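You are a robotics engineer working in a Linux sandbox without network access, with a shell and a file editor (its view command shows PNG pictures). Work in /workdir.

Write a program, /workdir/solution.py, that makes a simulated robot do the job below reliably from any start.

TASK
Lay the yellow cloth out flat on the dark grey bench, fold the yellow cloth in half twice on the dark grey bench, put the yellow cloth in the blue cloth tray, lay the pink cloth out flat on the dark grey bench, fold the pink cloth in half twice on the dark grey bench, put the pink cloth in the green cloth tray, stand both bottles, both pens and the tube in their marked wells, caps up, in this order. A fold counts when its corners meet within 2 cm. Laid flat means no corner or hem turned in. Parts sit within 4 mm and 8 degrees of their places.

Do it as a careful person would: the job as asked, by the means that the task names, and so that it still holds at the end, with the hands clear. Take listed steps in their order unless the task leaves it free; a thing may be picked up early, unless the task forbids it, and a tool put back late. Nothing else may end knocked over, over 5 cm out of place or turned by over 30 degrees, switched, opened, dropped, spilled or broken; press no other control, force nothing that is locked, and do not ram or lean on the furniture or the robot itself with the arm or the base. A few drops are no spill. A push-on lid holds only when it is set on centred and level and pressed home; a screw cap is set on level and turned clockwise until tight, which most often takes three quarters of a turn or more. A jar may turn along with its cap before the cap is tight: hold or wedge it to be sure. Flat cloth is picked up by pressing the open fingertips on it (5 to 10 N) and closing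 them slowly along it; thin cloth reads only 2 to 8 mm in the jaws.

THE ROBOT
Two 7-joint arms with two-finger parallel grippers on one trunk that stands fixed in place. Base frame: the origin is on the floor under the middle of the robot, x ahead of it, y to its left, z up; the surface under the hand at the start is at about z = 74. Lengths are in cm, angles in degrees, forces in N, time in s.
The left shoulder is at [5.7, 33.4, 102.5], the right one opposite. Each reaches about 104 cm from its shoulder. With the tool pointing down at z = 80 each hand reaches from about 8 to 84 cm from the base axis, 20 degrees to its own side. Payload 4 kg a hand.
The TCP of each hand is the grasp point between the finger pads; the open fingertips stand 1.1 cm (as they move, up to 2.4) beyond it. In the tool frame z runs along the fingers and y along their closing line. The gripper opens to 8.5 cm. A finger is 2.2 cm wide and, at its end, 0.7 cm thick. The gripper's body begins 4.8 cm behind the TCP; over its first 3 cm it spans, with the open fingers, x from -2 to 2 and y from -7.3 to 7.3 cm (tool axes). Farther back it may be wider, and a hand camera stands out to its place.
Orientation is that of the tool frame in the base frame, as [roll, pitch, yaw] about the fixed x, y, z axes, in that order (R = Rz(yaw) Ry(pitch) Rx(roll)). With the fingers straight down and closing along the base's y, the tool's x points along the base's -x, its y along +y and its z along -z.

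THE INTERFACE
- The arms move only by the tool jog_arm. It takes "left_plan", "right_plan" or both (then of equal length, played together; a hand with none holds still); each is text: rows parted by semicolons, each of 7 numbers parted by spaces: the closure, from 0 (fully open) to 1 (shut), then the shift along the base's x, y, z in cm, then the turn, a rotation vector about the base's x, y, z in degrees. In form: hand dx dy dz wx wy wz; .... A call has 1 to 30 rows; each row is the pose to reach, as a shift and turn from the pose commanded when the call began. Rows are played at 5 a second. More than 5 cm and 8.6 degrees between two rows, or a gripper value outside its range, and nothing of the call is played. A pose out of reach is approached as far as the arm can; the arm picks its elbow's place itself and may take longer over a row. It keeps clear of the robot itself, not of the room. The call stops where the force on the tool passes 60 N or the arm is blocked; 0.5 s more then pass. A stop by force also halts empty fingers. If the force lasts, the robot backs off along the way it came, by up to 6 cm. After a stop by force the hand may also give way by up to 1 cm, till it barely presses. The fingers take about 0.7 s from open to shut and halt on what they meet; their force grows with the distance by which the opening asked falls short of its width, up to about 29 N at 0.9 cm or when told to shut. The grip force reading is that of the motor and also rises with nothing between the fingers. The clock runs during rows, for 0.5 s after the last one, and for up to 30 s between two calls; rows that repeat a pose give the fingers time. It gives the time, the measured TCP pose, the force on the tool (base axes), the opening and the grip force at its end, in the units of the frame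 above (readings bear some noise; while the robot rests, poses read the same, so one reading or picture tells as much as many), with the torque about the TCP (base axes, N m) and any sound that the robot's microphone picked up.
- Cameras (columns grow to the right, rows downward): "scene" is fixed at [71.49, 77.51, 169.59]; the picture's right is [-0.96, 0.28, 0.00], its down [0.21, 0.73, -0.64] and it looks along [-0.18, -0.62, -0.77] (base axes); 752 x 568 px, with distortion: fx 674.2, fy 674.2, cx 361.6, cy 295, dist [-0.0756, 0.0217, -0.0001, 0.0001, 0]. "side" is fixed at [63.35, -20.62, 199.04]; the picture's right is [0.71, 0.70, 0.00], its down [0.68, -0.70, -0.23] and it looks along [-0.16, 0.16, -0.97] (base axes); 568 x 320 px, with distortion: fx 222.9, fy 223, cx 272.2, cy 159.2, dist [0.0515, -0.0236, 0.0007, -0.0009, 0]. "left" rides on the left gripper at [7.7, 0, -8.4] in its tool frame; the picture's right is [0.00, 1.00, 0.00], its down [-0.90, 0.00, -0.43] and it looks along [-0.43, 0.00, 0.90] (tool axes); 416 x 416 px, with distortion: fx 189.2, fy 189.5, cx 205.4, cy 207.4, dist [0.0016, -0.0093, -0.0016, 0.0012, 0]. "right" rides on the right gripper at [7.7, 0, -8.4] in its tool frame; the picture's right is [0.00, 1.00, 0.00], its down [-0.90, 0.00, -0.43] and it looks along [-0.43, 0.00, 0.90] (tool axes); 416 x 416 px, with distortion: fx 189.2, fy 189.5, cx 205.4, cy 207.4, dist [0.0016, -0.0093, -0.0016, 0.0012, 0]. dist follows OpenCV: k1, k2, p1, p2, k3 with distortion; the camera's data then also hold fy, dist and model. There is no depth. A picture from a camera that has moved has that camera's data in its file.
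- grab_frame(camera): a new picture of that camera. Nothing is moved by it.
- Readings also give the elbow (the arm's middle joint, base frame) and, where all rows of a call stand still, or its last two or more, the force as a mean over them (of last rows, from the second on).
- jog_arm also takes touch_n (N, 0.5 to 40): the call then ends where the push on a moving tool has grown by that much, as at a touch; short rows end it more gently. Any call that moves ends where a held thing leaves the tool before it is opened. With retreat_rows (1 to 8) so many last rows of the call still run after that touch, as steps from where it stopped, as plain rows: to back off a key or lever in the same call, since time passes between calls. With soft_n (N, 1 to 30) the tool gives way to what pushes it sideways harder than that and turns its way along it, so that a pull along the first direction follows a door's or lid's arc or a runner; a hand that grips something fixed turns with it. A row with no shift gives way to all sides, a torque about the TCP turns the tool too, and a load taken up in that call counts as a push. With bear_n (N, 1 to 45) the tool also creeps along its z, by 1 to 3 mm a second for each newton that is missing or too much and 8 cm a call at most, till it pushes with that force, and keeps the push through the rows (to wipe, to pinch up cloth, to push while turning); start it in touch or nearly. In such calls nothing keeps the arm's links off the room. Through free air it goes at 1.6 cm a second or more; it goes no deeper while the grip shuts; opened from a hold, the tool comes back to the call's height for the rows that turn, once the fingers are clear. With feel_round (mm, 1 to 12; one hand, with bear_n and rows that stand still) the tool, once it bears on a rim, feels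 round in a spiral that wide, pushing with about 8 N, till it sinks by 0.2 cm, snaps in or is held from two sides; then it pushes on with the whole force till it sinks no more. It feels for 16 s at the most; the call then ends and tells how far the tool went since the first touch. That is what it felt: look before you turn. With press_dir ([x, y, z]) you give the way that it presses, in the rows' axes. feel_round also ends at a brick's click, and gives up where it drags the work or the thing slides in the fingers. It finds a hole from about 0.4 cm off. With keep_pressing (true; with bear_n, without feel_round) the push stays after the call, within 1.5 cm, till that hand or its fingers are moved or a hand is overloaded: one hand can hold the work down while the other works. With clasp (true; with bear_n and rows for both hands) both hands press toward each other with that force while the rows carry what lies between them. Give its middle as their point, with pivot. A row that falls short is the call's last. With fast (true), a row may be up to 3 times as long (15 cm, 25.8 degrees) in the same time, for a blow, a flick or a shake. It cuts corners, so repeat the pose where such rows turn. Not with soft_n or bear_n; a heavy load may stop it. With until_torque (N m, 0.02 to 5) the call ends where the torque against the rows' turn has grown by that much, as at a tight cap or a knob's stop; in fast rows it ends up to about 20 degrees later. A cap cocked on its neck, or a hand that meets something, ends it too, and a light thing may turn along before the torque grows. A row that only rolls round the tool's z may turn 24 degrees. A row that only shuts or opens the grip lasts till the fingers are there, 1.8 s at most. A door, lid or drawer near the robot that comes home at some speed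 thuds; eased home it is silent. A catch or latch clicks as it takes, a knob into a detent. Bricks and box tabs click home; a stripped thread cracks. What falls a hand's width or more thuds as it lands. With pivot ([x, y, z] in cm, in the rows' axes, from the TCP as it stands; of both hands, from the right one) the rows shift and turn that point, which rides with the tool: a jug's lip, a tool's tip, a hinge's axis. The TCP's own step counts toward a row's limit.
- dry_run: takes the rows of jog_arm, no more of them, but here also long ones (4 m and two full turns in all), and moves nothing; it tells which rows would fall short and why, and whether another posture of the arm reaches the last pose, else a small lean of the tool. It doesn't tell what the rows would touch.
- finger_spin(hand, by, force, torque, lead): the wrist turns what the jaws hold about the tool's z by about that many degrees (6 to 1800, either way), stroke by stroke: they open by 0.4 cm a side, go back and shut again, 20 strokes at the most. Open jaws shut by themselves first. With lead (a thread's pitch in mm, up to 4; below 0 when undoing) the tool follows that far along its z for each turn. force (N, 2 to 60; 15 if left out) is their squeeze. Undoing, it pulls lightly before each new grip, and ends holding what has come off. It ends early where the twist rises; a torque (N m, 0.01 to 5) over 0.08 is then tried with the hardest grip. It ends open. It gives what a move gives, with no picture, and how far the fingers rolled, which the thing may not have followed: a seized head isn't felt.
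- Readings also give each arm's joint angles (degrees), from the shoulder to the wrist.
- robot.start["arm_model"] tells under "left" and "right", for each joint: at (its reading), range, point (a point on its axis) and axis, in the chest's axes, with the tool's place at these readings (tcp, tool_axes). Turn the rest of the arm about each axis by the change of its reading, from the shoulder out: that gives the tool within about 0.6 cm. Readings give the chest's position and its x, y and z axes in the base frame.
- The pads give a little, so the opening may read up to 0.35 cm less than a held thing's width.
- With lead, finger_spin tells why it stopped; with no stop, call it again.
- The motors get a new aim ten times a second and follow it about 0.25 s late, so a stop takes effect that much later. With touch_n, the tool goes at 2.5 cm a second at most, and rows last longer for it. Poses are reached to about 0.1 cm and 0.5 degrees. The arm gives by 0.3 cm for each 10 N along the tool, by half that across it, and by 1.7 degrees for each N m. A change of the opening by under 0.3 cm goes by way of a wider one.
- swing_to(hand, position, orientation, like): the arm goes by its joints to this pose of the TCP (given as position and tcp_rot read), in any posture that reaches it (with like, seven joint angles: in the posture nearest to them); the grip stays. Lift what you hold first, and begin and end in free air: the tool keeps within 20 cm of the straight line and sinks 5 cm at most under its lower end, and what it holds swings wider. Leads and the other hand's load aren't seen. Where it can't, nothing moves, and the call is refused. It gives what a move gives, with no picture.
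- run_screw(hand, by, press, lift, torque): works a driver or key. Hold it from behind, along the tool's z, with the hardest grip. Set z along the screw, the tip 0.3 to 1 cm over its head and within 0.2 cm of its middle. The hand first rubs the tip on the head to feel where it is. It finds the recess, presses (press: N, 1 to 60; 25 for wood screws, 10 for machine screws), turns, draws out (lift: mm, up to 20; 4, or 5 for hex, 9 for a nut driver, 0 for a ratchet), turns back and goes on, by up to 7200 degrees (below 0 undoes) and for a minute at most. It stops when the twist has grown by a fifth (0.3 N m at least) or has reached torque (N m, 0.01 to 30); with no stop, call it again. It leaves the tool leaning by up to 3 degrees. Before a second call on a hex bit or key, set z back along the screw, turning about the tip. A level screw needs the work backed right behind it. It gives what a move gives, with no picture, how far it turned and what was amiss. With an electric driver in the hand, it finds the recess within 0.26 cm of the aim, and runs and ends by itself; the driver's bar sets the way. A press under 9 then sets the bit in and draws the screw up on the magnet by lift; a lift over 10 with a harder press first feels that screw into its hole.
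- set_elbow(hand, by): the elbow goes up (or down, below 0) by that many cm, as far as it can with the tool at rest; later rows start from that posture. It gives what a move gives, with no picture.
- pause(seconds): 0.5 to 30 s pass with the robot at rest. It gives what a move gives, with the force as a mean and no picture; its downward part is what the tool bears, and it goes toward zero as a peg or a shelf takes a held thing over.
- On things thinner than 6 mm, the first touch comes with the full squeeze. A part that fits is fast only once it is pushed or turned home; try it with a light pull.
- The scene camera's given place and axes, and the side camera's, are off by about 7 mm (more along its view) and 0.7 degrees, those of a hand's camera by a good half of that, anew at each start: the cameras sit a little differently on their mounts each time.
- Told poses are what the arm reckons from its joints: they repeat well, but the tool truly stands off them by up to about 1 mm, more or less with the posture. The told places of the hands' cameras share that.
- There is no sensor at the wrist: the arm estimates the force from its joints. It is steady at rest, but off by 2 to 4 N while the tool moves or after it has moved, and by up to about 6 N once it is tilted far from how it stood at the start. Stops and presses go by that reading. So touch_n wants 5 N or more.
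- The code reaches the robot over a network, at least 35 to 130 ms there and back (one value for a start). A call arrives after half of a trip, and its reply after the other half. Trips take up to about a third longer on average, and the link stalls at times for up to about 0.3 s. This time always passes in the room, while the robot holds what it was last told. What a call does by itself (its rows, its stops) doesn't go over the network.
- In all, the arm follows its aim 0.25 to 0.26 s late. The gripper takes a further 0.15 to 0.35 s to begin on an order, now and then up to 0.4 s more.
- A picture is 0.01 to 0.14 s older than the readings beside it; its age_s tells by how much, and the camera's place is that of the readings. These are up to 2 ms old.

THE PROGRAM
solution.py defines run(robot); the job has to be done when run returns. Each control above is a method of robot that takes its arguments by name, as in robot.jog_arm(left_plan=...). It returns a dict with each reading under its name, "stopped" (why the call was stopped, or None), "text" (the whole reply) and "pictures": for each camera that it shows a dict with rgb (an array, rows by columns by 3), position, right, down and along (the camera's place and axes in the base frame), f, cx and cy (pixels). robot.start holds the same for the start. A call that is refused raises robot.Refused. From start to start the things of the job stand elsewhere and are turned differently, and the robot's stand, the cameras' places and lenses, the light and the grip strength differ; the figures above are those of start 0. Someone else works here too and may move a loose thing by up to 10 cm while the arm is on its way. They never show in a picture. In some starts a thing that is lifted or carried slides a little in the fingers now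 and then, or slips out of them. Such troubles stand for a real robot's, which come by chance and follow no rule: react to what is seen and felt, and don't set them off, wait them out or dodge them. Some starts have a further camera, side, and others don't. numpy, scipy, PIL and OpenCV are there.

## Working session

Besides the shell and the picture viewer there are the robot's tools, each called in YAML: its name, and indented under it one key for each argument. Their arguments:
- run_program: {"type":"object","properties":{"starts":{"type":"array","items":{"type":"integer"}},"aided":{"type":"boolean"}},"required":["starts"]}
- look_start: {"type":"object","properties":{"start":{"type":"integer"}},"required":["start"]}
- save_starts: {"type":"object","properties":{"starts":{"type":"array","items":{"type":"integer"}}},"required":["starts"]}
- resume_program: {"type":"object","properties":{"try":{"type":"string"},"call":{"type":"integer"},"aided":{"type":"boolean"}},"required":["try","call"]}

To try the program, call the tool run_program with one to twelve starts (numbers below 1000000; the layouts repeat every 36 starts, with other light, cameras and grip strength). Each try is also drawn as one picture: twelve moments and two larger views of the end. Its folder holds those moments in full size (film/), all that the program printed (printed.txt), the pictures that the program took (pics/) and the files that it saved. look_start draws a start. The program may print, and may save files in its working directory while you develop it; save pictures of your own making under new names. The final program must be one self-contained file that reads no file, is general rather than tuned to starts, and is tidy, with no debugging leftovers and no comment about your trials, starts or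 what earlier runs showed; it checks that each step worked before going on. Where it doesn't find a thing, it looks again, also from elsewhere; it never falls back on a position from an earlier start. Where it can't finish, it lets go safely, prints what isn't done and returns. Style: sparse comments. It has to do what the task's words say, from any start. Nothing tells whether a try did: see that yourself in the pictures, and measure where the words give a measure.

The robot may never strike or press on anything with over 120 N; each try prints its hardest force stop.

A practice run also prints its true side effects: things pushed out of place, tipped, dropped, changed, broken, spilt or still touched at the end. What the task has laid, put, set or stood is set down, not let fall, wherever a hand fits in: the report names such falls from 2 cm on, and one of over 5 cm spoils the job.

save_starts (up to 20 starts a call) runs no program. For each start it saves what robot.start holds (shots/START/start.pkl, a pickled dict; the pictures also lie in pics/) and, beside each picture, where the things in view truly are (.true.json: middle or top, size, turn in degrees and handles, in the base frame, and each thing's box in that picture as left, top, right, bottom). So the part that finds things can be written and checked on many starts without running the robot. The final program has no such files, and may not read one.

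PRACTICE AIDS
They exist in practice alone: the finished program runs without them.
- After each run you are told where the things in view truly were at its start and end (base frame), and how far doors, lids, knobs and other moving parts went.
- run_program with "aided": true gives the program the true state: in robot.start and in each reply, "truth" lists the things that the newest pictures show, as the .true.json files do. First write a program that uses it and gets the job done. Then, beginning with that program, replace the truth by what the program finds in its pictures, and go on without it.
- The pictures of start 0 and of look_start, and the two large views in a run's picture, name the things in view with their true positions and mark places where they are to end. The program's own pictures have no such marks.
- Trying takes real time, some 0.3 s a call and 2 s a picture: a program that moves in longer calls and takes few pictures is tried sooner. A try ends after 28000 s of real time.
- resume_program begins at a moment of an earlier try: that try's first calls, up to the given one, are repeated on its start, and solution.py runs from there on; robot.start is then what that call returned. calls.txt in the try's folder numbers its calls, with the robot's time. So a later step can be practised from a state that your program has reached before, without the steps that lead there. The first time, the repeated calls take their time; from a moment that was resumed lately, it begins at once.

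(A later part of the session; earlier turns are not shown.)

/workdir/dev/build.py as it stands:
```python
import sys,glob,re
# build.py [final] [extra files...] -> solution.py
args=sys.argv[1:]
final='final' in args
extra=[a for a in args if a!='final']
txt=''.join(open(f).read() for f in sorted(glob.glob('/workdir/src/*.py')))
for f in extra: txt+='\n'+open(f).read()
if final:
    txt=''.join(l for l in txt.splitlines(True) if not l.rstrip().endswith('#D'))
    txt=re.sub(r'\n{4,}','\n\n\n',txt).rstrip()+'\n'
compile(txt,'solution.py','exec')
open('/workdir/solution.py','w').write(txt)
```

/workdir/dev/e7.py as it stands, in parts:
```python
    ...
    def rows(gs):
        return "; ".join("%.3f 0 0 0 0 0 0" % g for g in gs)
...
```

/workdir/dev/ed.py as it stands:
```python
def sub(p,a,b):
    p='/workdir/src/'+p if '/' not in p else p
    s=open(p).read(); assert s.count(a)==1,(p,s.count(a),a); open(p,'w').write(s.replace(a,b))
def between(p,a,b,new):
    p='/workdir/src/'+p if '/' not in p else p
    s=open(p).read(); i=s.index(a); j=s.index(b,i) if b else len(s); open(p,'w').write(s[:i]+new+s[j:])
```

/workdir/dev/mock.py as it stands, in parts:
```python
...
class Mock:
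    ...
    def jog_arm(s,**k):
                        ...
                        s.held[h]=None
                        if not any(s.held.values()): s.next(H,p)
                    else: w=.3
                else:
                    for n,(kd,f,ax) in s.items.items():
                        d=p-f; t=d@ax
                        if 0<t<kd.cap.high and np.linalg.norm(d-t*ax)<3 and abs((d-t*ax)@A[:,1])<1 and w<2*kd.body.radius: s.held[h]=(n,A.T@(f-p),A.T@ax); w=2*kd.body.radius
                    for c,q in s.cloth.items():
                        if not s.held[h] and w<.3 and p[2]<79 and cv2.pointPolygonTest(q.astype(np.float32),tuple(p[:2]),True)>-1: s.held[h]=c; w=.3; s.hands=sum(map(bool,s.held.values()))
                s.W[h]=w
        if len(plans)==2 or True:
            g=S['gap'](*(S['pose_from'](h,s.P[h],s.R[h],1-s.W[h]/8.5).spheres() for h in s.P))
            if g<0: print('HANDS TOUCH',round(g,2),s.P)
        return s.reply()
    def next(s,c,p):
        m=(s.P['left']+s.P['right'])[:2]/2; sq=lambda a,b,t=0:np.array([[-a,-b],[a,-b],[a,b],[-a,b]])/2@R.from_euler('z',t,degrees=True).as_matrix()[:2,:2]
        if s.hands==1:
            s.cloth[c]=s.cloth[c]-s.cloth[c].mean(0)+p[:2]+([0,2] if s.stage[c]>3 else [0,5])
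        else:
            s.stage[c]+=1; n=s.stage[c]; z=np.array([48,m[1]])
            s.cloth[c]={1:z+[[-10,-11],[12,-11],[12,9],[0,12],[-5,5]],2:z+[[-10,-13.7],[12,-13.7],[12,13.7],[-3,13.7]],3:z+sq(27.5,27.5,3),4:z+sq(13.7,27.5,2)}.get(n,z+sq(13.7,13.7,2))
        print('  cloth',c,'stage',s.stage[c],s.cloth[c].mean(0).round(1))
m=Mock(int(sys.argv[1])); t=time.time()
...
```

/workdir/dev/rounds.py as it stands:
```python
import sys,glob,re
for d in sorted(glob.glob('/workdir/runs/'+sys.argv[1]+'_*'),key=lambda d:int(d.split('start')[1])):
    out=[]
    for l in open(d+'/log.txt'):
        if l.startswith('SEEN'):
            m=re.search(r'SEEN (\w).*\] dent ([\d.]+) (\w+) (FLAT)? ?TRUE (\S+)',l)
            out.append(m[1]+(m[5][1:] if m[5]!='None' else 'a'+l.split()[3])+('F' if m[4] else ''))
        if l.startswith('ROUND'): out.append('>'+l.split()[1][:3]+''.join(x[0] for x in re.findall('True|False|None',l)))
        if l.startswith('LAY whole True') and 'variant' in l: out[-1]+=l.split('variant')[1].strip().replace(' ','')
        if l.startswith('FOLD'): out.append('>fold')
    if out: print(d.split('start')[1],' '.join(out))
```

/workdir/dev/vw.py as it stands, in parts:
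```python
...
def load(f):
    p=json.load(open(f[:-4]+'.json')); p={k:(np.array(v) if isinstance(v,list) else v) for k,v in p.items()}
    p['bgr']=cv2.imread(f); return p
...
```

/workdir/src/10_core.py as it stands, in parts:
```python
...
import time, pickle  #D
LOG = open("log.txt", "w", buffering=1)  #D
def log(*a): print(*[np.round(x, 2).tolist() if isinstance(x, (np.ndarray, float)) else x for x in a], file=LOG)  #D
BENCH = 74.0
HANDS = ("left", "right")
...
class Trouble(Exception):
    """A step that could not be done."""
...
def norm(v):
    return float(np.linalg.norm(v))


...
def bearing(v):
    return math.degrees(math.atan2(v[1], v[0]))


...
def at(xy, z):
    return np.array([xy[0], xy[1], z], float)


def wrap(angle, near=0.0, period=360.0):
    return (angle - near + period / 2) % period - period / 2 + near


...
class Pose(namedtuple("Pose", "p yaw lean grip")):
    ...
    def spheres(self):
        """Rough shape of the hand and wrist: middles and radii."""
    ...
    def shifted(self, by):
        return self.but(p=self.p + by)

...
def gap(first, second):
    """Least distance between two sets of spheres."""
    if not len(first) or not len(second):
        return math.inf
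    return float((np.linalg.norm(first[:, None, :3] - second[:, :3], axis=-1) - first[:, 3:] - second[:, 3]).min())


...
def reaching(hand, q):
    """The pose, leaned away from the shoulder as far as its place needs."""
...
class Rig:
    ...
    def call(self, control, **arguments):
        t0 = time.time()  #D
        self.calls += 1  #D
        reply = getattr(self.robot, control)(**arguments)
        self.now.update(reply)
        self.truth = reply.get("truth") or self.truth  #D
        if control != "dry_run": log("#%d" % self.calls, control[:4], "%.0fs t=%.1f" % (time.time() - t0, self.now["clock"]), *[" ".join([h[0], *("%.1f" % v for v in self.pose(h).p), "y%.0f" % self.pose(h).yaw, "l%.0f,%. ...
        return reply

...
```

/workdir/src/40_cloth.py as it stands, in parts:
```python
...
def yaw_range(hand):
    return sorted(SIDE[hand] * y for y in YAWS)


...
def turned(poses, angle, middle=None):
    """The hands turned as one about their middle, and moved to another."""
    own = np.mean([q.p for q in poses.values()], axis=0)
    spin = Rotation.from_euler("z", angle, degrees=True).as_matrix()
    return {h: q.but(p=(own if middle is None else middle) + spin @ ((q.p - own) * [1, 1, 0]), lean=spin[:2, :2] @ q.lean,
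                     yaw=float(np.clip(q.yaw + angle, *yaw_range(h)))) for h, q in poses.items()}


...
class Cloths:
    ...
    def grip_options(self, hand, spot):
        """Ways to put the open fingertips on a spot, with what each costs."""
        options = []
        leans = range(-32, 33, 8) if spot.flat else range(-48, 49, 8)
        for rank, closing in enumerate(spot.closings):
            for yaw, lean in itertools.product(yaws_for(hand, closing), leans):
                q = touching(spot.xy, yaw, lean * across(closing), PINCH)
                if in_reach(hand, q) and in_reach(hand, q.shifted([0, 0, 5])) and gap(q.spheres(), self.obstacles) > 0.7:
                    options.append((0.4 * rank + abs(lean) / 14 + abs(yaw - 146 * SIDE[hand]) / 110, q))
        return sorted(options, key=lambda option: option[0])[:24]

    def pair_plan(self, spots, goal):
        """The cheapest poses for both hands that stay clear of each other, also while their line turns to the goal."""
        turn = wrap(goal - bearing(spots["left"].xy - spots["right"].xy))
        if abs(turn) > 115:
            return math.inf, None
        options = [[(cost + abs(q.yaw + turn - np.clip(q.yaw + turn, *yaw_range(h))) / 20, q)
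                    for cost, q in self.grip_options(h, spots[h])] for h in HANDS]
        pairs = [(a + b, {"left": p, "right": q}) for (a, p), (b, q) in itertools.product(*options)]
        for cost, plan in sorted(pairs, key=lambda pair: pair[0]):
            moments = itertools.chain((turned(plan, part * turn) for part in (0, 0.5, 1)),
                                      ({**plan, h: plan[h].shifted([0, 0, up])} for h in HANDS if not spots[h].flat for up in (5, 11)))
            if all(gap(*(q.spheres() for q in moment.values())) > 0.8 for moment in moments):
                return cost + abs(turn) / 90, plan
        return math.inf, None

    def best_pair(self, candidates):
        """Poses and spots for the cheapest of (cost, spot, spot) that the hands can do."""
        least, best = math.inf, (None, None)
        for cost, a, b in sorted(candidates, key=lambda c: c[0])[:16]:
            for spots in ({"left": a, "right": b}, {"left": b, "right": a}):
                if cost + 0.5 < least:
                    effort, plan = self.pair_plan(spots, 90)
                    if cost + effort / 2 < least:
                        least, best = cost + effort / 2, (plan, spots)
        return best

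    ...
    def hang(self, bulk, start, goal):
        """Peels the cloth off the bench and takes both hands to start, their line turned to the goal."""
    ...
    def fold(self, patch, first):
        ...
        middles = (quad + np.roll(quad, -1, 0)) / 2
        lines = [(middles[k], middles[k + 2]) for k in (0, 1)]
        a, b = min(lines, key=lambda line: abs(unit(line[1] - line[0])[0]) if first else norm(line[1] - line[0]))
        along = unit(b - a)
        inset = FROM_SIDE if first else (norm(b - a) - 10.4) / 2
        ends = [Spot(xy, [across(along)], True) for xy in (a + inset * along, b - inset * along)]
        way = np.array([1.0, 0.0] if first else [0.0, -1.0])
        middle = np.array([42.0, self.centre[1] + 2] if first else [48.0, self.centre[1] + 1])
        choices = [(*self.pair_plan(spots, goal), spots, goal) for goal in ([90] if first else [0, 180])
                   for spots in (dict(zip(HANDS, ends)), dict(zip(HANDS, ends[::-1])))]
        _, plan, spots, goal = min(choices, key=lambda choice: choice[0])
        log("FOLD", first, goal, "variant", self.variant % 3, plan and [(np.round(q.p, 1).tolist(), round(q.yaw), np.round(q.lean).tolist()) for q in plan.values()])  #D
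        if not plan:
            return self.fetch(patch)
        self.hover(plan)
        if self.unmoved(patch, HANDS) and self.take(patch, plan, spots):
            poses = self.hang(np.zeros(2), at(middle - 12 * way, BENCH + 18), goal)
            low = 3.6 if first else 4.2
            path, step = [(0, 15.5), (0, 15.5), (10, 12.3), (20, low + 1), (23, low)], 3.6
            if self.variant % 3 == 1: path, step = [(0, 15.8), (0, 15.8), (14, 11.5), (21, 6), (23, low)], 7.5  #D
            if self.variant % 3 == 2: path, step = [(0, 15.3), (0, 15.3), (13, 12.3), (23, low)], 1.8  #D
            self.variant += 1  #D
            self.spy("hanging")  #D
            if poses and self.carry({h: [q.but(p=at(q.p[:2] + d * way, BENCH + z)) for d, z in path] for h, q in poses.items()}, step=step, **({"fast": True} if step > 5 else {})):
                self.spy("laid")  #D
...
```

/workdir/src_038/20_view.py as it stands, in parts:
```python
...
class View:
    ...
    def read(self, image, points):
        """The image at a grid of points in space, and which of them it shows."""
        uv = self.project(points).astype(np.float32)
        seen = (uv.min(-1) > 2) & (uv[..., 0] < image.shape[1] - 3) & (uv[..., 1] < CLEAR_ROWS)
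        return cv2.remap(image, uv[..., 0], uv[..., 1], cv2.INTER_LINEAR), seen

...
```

```bash
cd /workdir; python3 - <<'E'
exec(open('/workdir/dev/ed.py').read())
sub('/workdir/dev/mock.py',"if not s.held[h] and w<.3 and p[2]<79","if not s.held[h] and w<.3 and np.ptp(rows[:,0])>.3 and np.abs(rows[:,1:3]).max()<.3 and p[2]<79")
E
for n in 8 20; do (timeout 280 python3 dev/mock.py $n > /tmp/m8.txt 2>&1; grep -vE "^#" v/log.txt | cut -c1-150 > /tmp/l8.txt); cat /tmp/m8.txt; grep -E "^(PARK|UNMOVED|FOLD|STOWED|DONE|STANDS|INSERT)" /tmp/l8.txt | cut -c1-110 | head -40; done
```

```text
  released cleaner bottle [37.95  9.62 73.85] [0. 0. 1.]
  cloth pink stage 0 [ 79.  -15.1]
  cloth yellow stage 1 [ 49.8 -11.3]
  cloth yellow stage 2 [ 50.8 -12.1]
  cloth yellow stage 3 [ 48.  -12.1]
  cloth yellow stage 4 [ 48.  -10.1]
  cloth yellow stage 5 [ 48.  -22.1]
  cloth yellow stage 5 [ 42.  -18.1]
  cloth yellow stage 5 [ 64.3 -40.3]
  cloth pink stage 1 [ 49.8 -11.3]
  cloth pink stage 2 [ 50.8 -12.1]
  cloth pink stage 3 [ 48.  -12.1]
  cloth pink stage 4 [ 48.  -10.1]
  cloth pink stage 5 [ 48.  -22.1]
  cloth pink stage 5 [ 42.  -18.1]
  cloth pink stage 5 [ 41.8 -40.3]
  released alcohol bottle [64.99 18.27 74.2 ] [ 0. -0.  1.]
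  released cleaner bottle [66.98 23.63 74.05] [ 0. -0.  1.]
  released flux pen [70.78 19.   74.15] [0. 0. 1.]
  released oil pen [72.82 24.36 74.16] [0. 0. 1.]
  released swab tube [68.94 28.66 74.2 ] [-0. -0.  1.]
done clock 519 real 18
PARK 9.8
PARK 23.4
DONE freeing the bench
FOLD True 90 variant 1 [([48.5, -0.3, 76.0], 87, [-0.0, -0.0]), ([47.3, -24.0, 76.0], -93, [-0.0, -0.0])]
UNMOVED 0.0
FOLD False 180 variant 2 [([42.7, -10.1, 76.0], 178, [0.0, -0.0]), ([53.9, -10.5, 76.3], -182, [-24.0, 1.0])]
UNMOVED 0.0
UNMOVED 0.0
STOWED [64.2, -39.5] [64.33, -40.36]
DONE the yellow cloth
FOLD True 90 variant 0 [([48.5, -0.4, 76.0], 87, [-0.0, -0.0]), ([47.3, -24.0, 76.0], -93, [-0.0, -0.0])]
UNMOVED 0.0
FOLD False 180 variant 1 [([42.7, -10.0, 76.0], 178, [0.0, -0.0]), ([53.9, -10.5, 76.3], -182, [-24.0, 1.0])]
UNMOVED 0.0
UNMOVED 0.0
STOWED [41.8, -39.5] [41.91, -40.35]
DONE the pink cloth
INSERT alcohol bottle (0, 0) height -0.3
STANDS alcohol bottle [0.78, 0.89, 0.97] 2.85 TRUE [[31.5, 23.5, 78.7], 0]
DONE the alcohol bottle
INSERT cleaner bottle (0, 0) height -0.3
STANDS cleaner bottle [0.83, 0.9, 0.57] 2.5 TRUE [[44.8, 1.8, 78.7], 0]
DONE the cleaner bottle
INSERT flux pen (0, 0) height -0.3
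STANDS flux pen [0.88, 0.66, 0.66] 2.88 TRUE [[46.2, 28.0, 74.8], 90]
DONE the flux pen
INSERT oil pen (0, 0) height -0.3
STANDS oil pen [0.89, 0.73, 0.65] 2.5 TRUE [[47.0, 13.2, 74.8], 90]
DONE the oil pen
INSERT swab tube (0, 0) height -0.3
STANDS swab tube [0.82, 0.95, 0.54] 1.98 TRUE [[38.6, 36.0, 78.1], 0]
DONE the swab tube
  released alcohol bottle [54.58 19.58 73.9 ] [-0. -0.  1.]
  cloth pink stage 0 [84.  -5.1]
  cloth yellow stage 1 [49.8 -1.3]
  cloth yellow stage 2 [50.8 -2.1]
  cloth yellow stage 3 [48.  -2.1]
  cloth yellow stage 4 [48.  -0.1]
HANDS TOUCH -0.52 {'left': array([ 53.617, -12.1  ,  78.2  ]), 'right': array([ 42.383, -12.1  ,  78.2  ])}
  cloth yellow stage 5 [ 48.  -12.1]
HANDS TOUCH -0.52 {'left': array([ 53.617, -12.1  ,  78.2  ]), 'right': array([ 42.383, -12.1  ,  78.2  ])}
HANDS TOUCH -1.0 {'left': array([ 53.617, -15.6  ,  85.2  ]), 'right': array([ 42.383, -15.6  ,  85.2  ])}
  cloth yellow stage 5 [47.  -8.1]
  cloth yellow stage 5 [ 69.2 -30.3]
  cloth pink stage 1 [49.8 -1.3]
  cloth pink stage 2 [50.8 -2.1]
  cloth pink stage 3 [48.  -2.1]
  cloth pink stage 4 [48.  -0.1]
HANDS TOUCH -0.52 {'left': array([ 53.617, -12.1  ,  78.2  ]), 'right': array([ 42.383, -12.1  ,  78.2  ])}
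  cloth pink stage 5 [ 48.  -12.1]
HANDS TOUCH -0.52 {'left': array([ 53.617, -12.1  ,  78.2  ]), 'right': array([ 42.383, -12.1  ,  78.2  ])}
HANDS TOUCH -1.0 {'left': array([ 53.617, -15.6  ,  85.2  ]), 'right': array([ 42.383, -15.6  ,  85.2  ])}
  cloth pink stage 5 [47.  -8.1]
  cloth pink stage 5 [ 46.8 -30.3]
  released alcohol bottle [69.25 29.56 74.1 ] [-0.  0.  1.]
  released cleaner bottle [63.66 30.54 74.15] [-0.  0.  1.]
  released flux pen [67.45 35.09 74.17] [0. 0. 1.]
  released oil pen [61.79 36.09 74.19] [0. 0. 1.]
  released swab tube [58.34 31.47 74.2 ] [-0. -0.  1.]
done clock 510 real 17
PARK 9.6
PARK 23.4
DONE freeing the bench
FOLD True 90 variant 1 [([48.5, 9.6, 76.0], 87, [-0.0, -0.0]), ([47.3, -14.1, 76.0], -93, [-0.0, -0.0])]
UNMOVED 0.0
FOLD False 0 variant 2 [([54.0, -0.5, 76.3], 178, [-24.0, 1.0]), ([42.7, 0.0, 76.0], -182, [0.0, -0.0])]
UNMOVED 0.0
UNMOVED 0.0
STOWED [69.2, -29.5] [69.2, -30.38]
DONE the yellow cloth
FOLD True 90 variant 0 [([48.5, 9.6, 76.0], 87, [-0.0, -0.0]), ([47.3, -14.1, 76.0], -93, [-0.0, -0.0])]
UNMOVED 0.0
FOLD False 0 variant 1 [([54.0, -0.5, 76.3], 178, [-24.0, 1.0]), ([42.7, -0.0, 76.0], -182, [0.0, -0.0])]
UNMOVED 0.0
UNMOVED 0.0
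STOWED [46.8, -29.5] [46.81, -30.38]
DONE the pink cloth
INSERT alcohol bottle (0, 0) height -0.3
STANDS alcohol bottle [0.81, 0.85, 0.97] 2.86 TRUE [[55.6, 17.3, 78.7], 0]
DONE the alcohol bottle
INSERT cleaner bottle (0, 0) height -0.3
STANDS cleaner bottle [0.86, 0.93, 0.37] 2.5 TRUE [[50.6, 30.4, 78.7], 0]
DONE the cleaner bottle
INSERT flux pen (0, 0) height -0.3
STANDS flux pen [0.91, 0.68, 0.46] 2.88 TRUE [[45.3, 29.4, 74.8], 90]
DONE the flux pen
INSERT oil pen (0, 0) height -0.3
STANDS oil pen [0.91, 0.71, 0.46] 2.5 TRUE [[38.0, 26.3, 74.8], 90]
DONE the oil pen
INSERT swab tube (0, 0) height -0.3
STANDS swab tube [0.82, 0.94, 0.27] 1.97 TRUE [[50.3, 40.1, 78.1], 0]
DONE the swab tube
```

```bash
cd /workdir; python3 - <<'E'
exec(open('/workdir/dev/ed.py').read())
F='40_cloth.py'
between(F,'    def pair_plan(','    def best_pair(','''    def pair_plan(self, spots, goal, end=None):
        """The cheapest poses for both hands that stay clear of each other, also while their line turns to the goal."""
        turn = wrap(goal - bearing(spots["left"].xy - spots["right"].xy))
        if abs(turn) > 115:
            return math.inf, None

        def moments(plan):
            yield from (turned(plan, part * turn) for part in (0, 0.5, 1))
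            yield from ({**plan, h: plan[h].shifted([0, 0, up])} for h in HANDS if not spots[h].flat for up in (5, 11))
            if end is not None:
                yield {h: reaching(h, q) for h, q in turned(plan, turn, end).items()}

        options = [[(cost + abs(q.yaw + turn - np.clip(q.yaw + turn, *yaw_range(h))) / 20, q)
                    for cost, q in self.grip_options(h, spots[h])] for h in HANDS]
        pairs = [(a + b, {"left": p, "right": q}) for (a, p), (b, q) in itertools.product(*options)]
        for cost, plan in sorted(pairs, key=lambda pair: pair[0]):
            if all(gap(*(q.spheres() for q in moment.values())) > 0.8 for moment in moments(plan)):
                strain = sum(norm(reaching(h, q).lean - q.lean) for h, q in turned(plan, turn, end).items())
                return cost + abs(turn) / 90 + strain / 10, plan
        return math.inf, None

''')
sub(F,'''options.append((0.4 * rank + abs(lean) / 14 + abs(yaw''','''options.append((0.4 * rank + abs(lean) / 14 + (lean / 30) ** 2 + abs(yaw''')
sub(F,'self.pair_plan(spots, goal), spots, goal)','self.pair_plan(spots, goal, at(middle + 14 * way, BENCH + 9)), spots, goal)')
sub('/workdir/dev/mock.py',"z=np.array([48,m[1]])","z=np.array([48,m[1]+5*(n>4)])")
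E
python3 dev/build.py; for n in 8 20 14 3; do (timeout 280 python3 dev/mock.py $n > /tmp/m8.txt 2>&1; grep -vE "^#" v/log.txt | cut -c1-150 > /tmp/l8.txt); grep -vE "stage|released" /tmp/m8.txt; grep -E "^(FOLD F)" /tmp/l8.txt | cut -c1-130 | head -1; done; python3 - <<'E'
import json
for s in range(36):
    T=json.load(open(f'/workdir/shots/{s}/all.json')); print(s,[round(v) for v in T['blue cloth tray']['centre'][:2]],end='; ')
E
```

```text
done clock 471 real 16
FOLD False 180 variant 2 [([42.4, -10.1, 76.2], 178, [8.0, -0.0]), ([53.6, -10.4, 76.3], -182, [-16.0, 1.0])]
HANDS TOUCH -0.1 {'left': array([42.375, 10.9  , 92.   ]), 'right': array([53.625, 10.9  , 92.   ])}
HANDS TOUCH -0.1 {'left': array([42.375, 10.9  , 92.   ]), 'right': array([53.625, 10.9  , 92.   ])}
done clock 462 real 15
FOLD False 180 variant 2 [([42.4, 0.0, 76.2], 178, [8.0, -0.0]), ([53.7, -0.5, 76.3], -182, [-16.0, 1.0])]
done clock 444 real 15
FOLD False 180 variant 2 [([42.4, -15.0, 76.2], 177, [8.0, -0.0]), ([53.6, -15.5, 76.3], -183, [-16.0, 1.0])]
done clock 450 real 15
FOLD False 180 variant 2 [([42.4, -5.0, 76.2], 178, [8.0, -0.0]), ([53.7, -5.5, 76.3], -182, [-16.0, 1.0])]
0 [59, -30]; 1 [59, -30]; 2 [64, -40]; 3 [69, -34]; 4 [64, -30]; 5 [59, -34]; 6 [64, -30]; 7 [59, -34]; 8 [64, -40]; 9 [64, -34]; 10 [54, -34]; 11 [54, -44]; 12 [59, -44]; 13 [64, -30]; 14 [64, -44]; 15 [69, -40]; 16 [59, -34]; 17 [59, -40]; 18 [59, -30]; 19 [54, -40]; 20 [69, -30]; 21 [64, -40]; 22 [59, -30]; 23 [69, -40]; 24 [64, -34]; 25 [59, -34]; 26 [59, -34]; 27 [64, -40]; 28 [64, -24]; 29 [69, -24]; 30 [54, -34]; Traceback (most recent call last):
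  File "<stdin>", line 3, in <module>
KeyError: 'blue cloth tray'
```

```bash
cd /workdir; python3 - <<'E'
exec(open('/workdir/dev/ed.py').read())
F='40_cloth.py'
sub(F,'def pair_plan(self, spots, goal, end=None):','def pair_plan(self, spots, goal, stops=()):')
sub(F,'''            if end is not None:
                yield {h: reaching(h, q) for h, q in turned(plan, turn, end).items()}
''','''            yield from ({h: reaching(h, q) for h, q in turned(plan, turn, stop).items()} for stop in stops)
''')
sub(F,'for h, q in turned(plan, turn, end).items())','for stop in stops for h, q in turned(plan, turn, stop).items())')
sub(F,'''        choices = [(*self.pair_plan(spots, goal, at(middle + 14 * way, BENCH + 9)), spots''','''        stops = at(middle - 12 * way, BENCH + 18), at(middle + 14 * way, BENCH + 9)
        choices = [(*self.pair_plan(spots, goal, stops), spots''')
sub(F,'self.hang(np.zeros(2), at(middle - 12 * way, BENCH + 18), goal)','self.hang(np.zeros(2), stops[0], goal)')
sub('10_core.py','''        t0 = time.time()  #D
''','''        t0 = time.time()  #D
        if t0 - T0 > LIMIT * 60: raise Trouble("time")  #D
''')
sub('10_core.py','''LOG = open(''','''T0, LIMIT = time.time(), 48  #D
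LOG = open(''')
sub('/workdir/dev/rounds.py',"out.append('>'+l.split()[1][:3]+''.join","out.append('>'+''.join")
sub('/workdir/dev/rounds.py',"if l.startswith('LAY whole True') and 'variant' in l: out[-1]+=l.split('variant')[1].strip().replace(' ','')","if l.startswith('LAY whole True'): out[-1]+='w'\n        if l.startswith('DONE'): out.append('|')")
sub('/workdir/dev/rounds.py',"out.append('>fold')","out.append('>fold'+l.split('variant ')[1][0] if 'variant' in l else '>fold')")
E
python3 dev/build.py; for n in 20 29; do (timeout 280 python3 dev/mock.py $n > /tmp/m8.txt 2>&1; grep -vE "^#" v/log.txt | cut -c1-150 > /tmp/l8.txt); grep -vE "stage|released" /tmp/m8.txt; grep -E "^(FOLD F)" /tmp/l8.txt | cut -c1-130 | head -1; done
```

```text
done clock 465 real 15
FOLD False 0 variant 2 [([53.1, -0.4, 76.0], 178, [0.0, -0.0]), ([42.2, 0.0, 76.3], -2, [16.0, -1.0])]
done clock 464 real 15
FOLD False 0 variant 2 [([53.4, 4.5, 76.2], 178, [-8.0, 0.0]), ([42.4, 5.0, 76.2], -2, [8.0, -0.0])]
```

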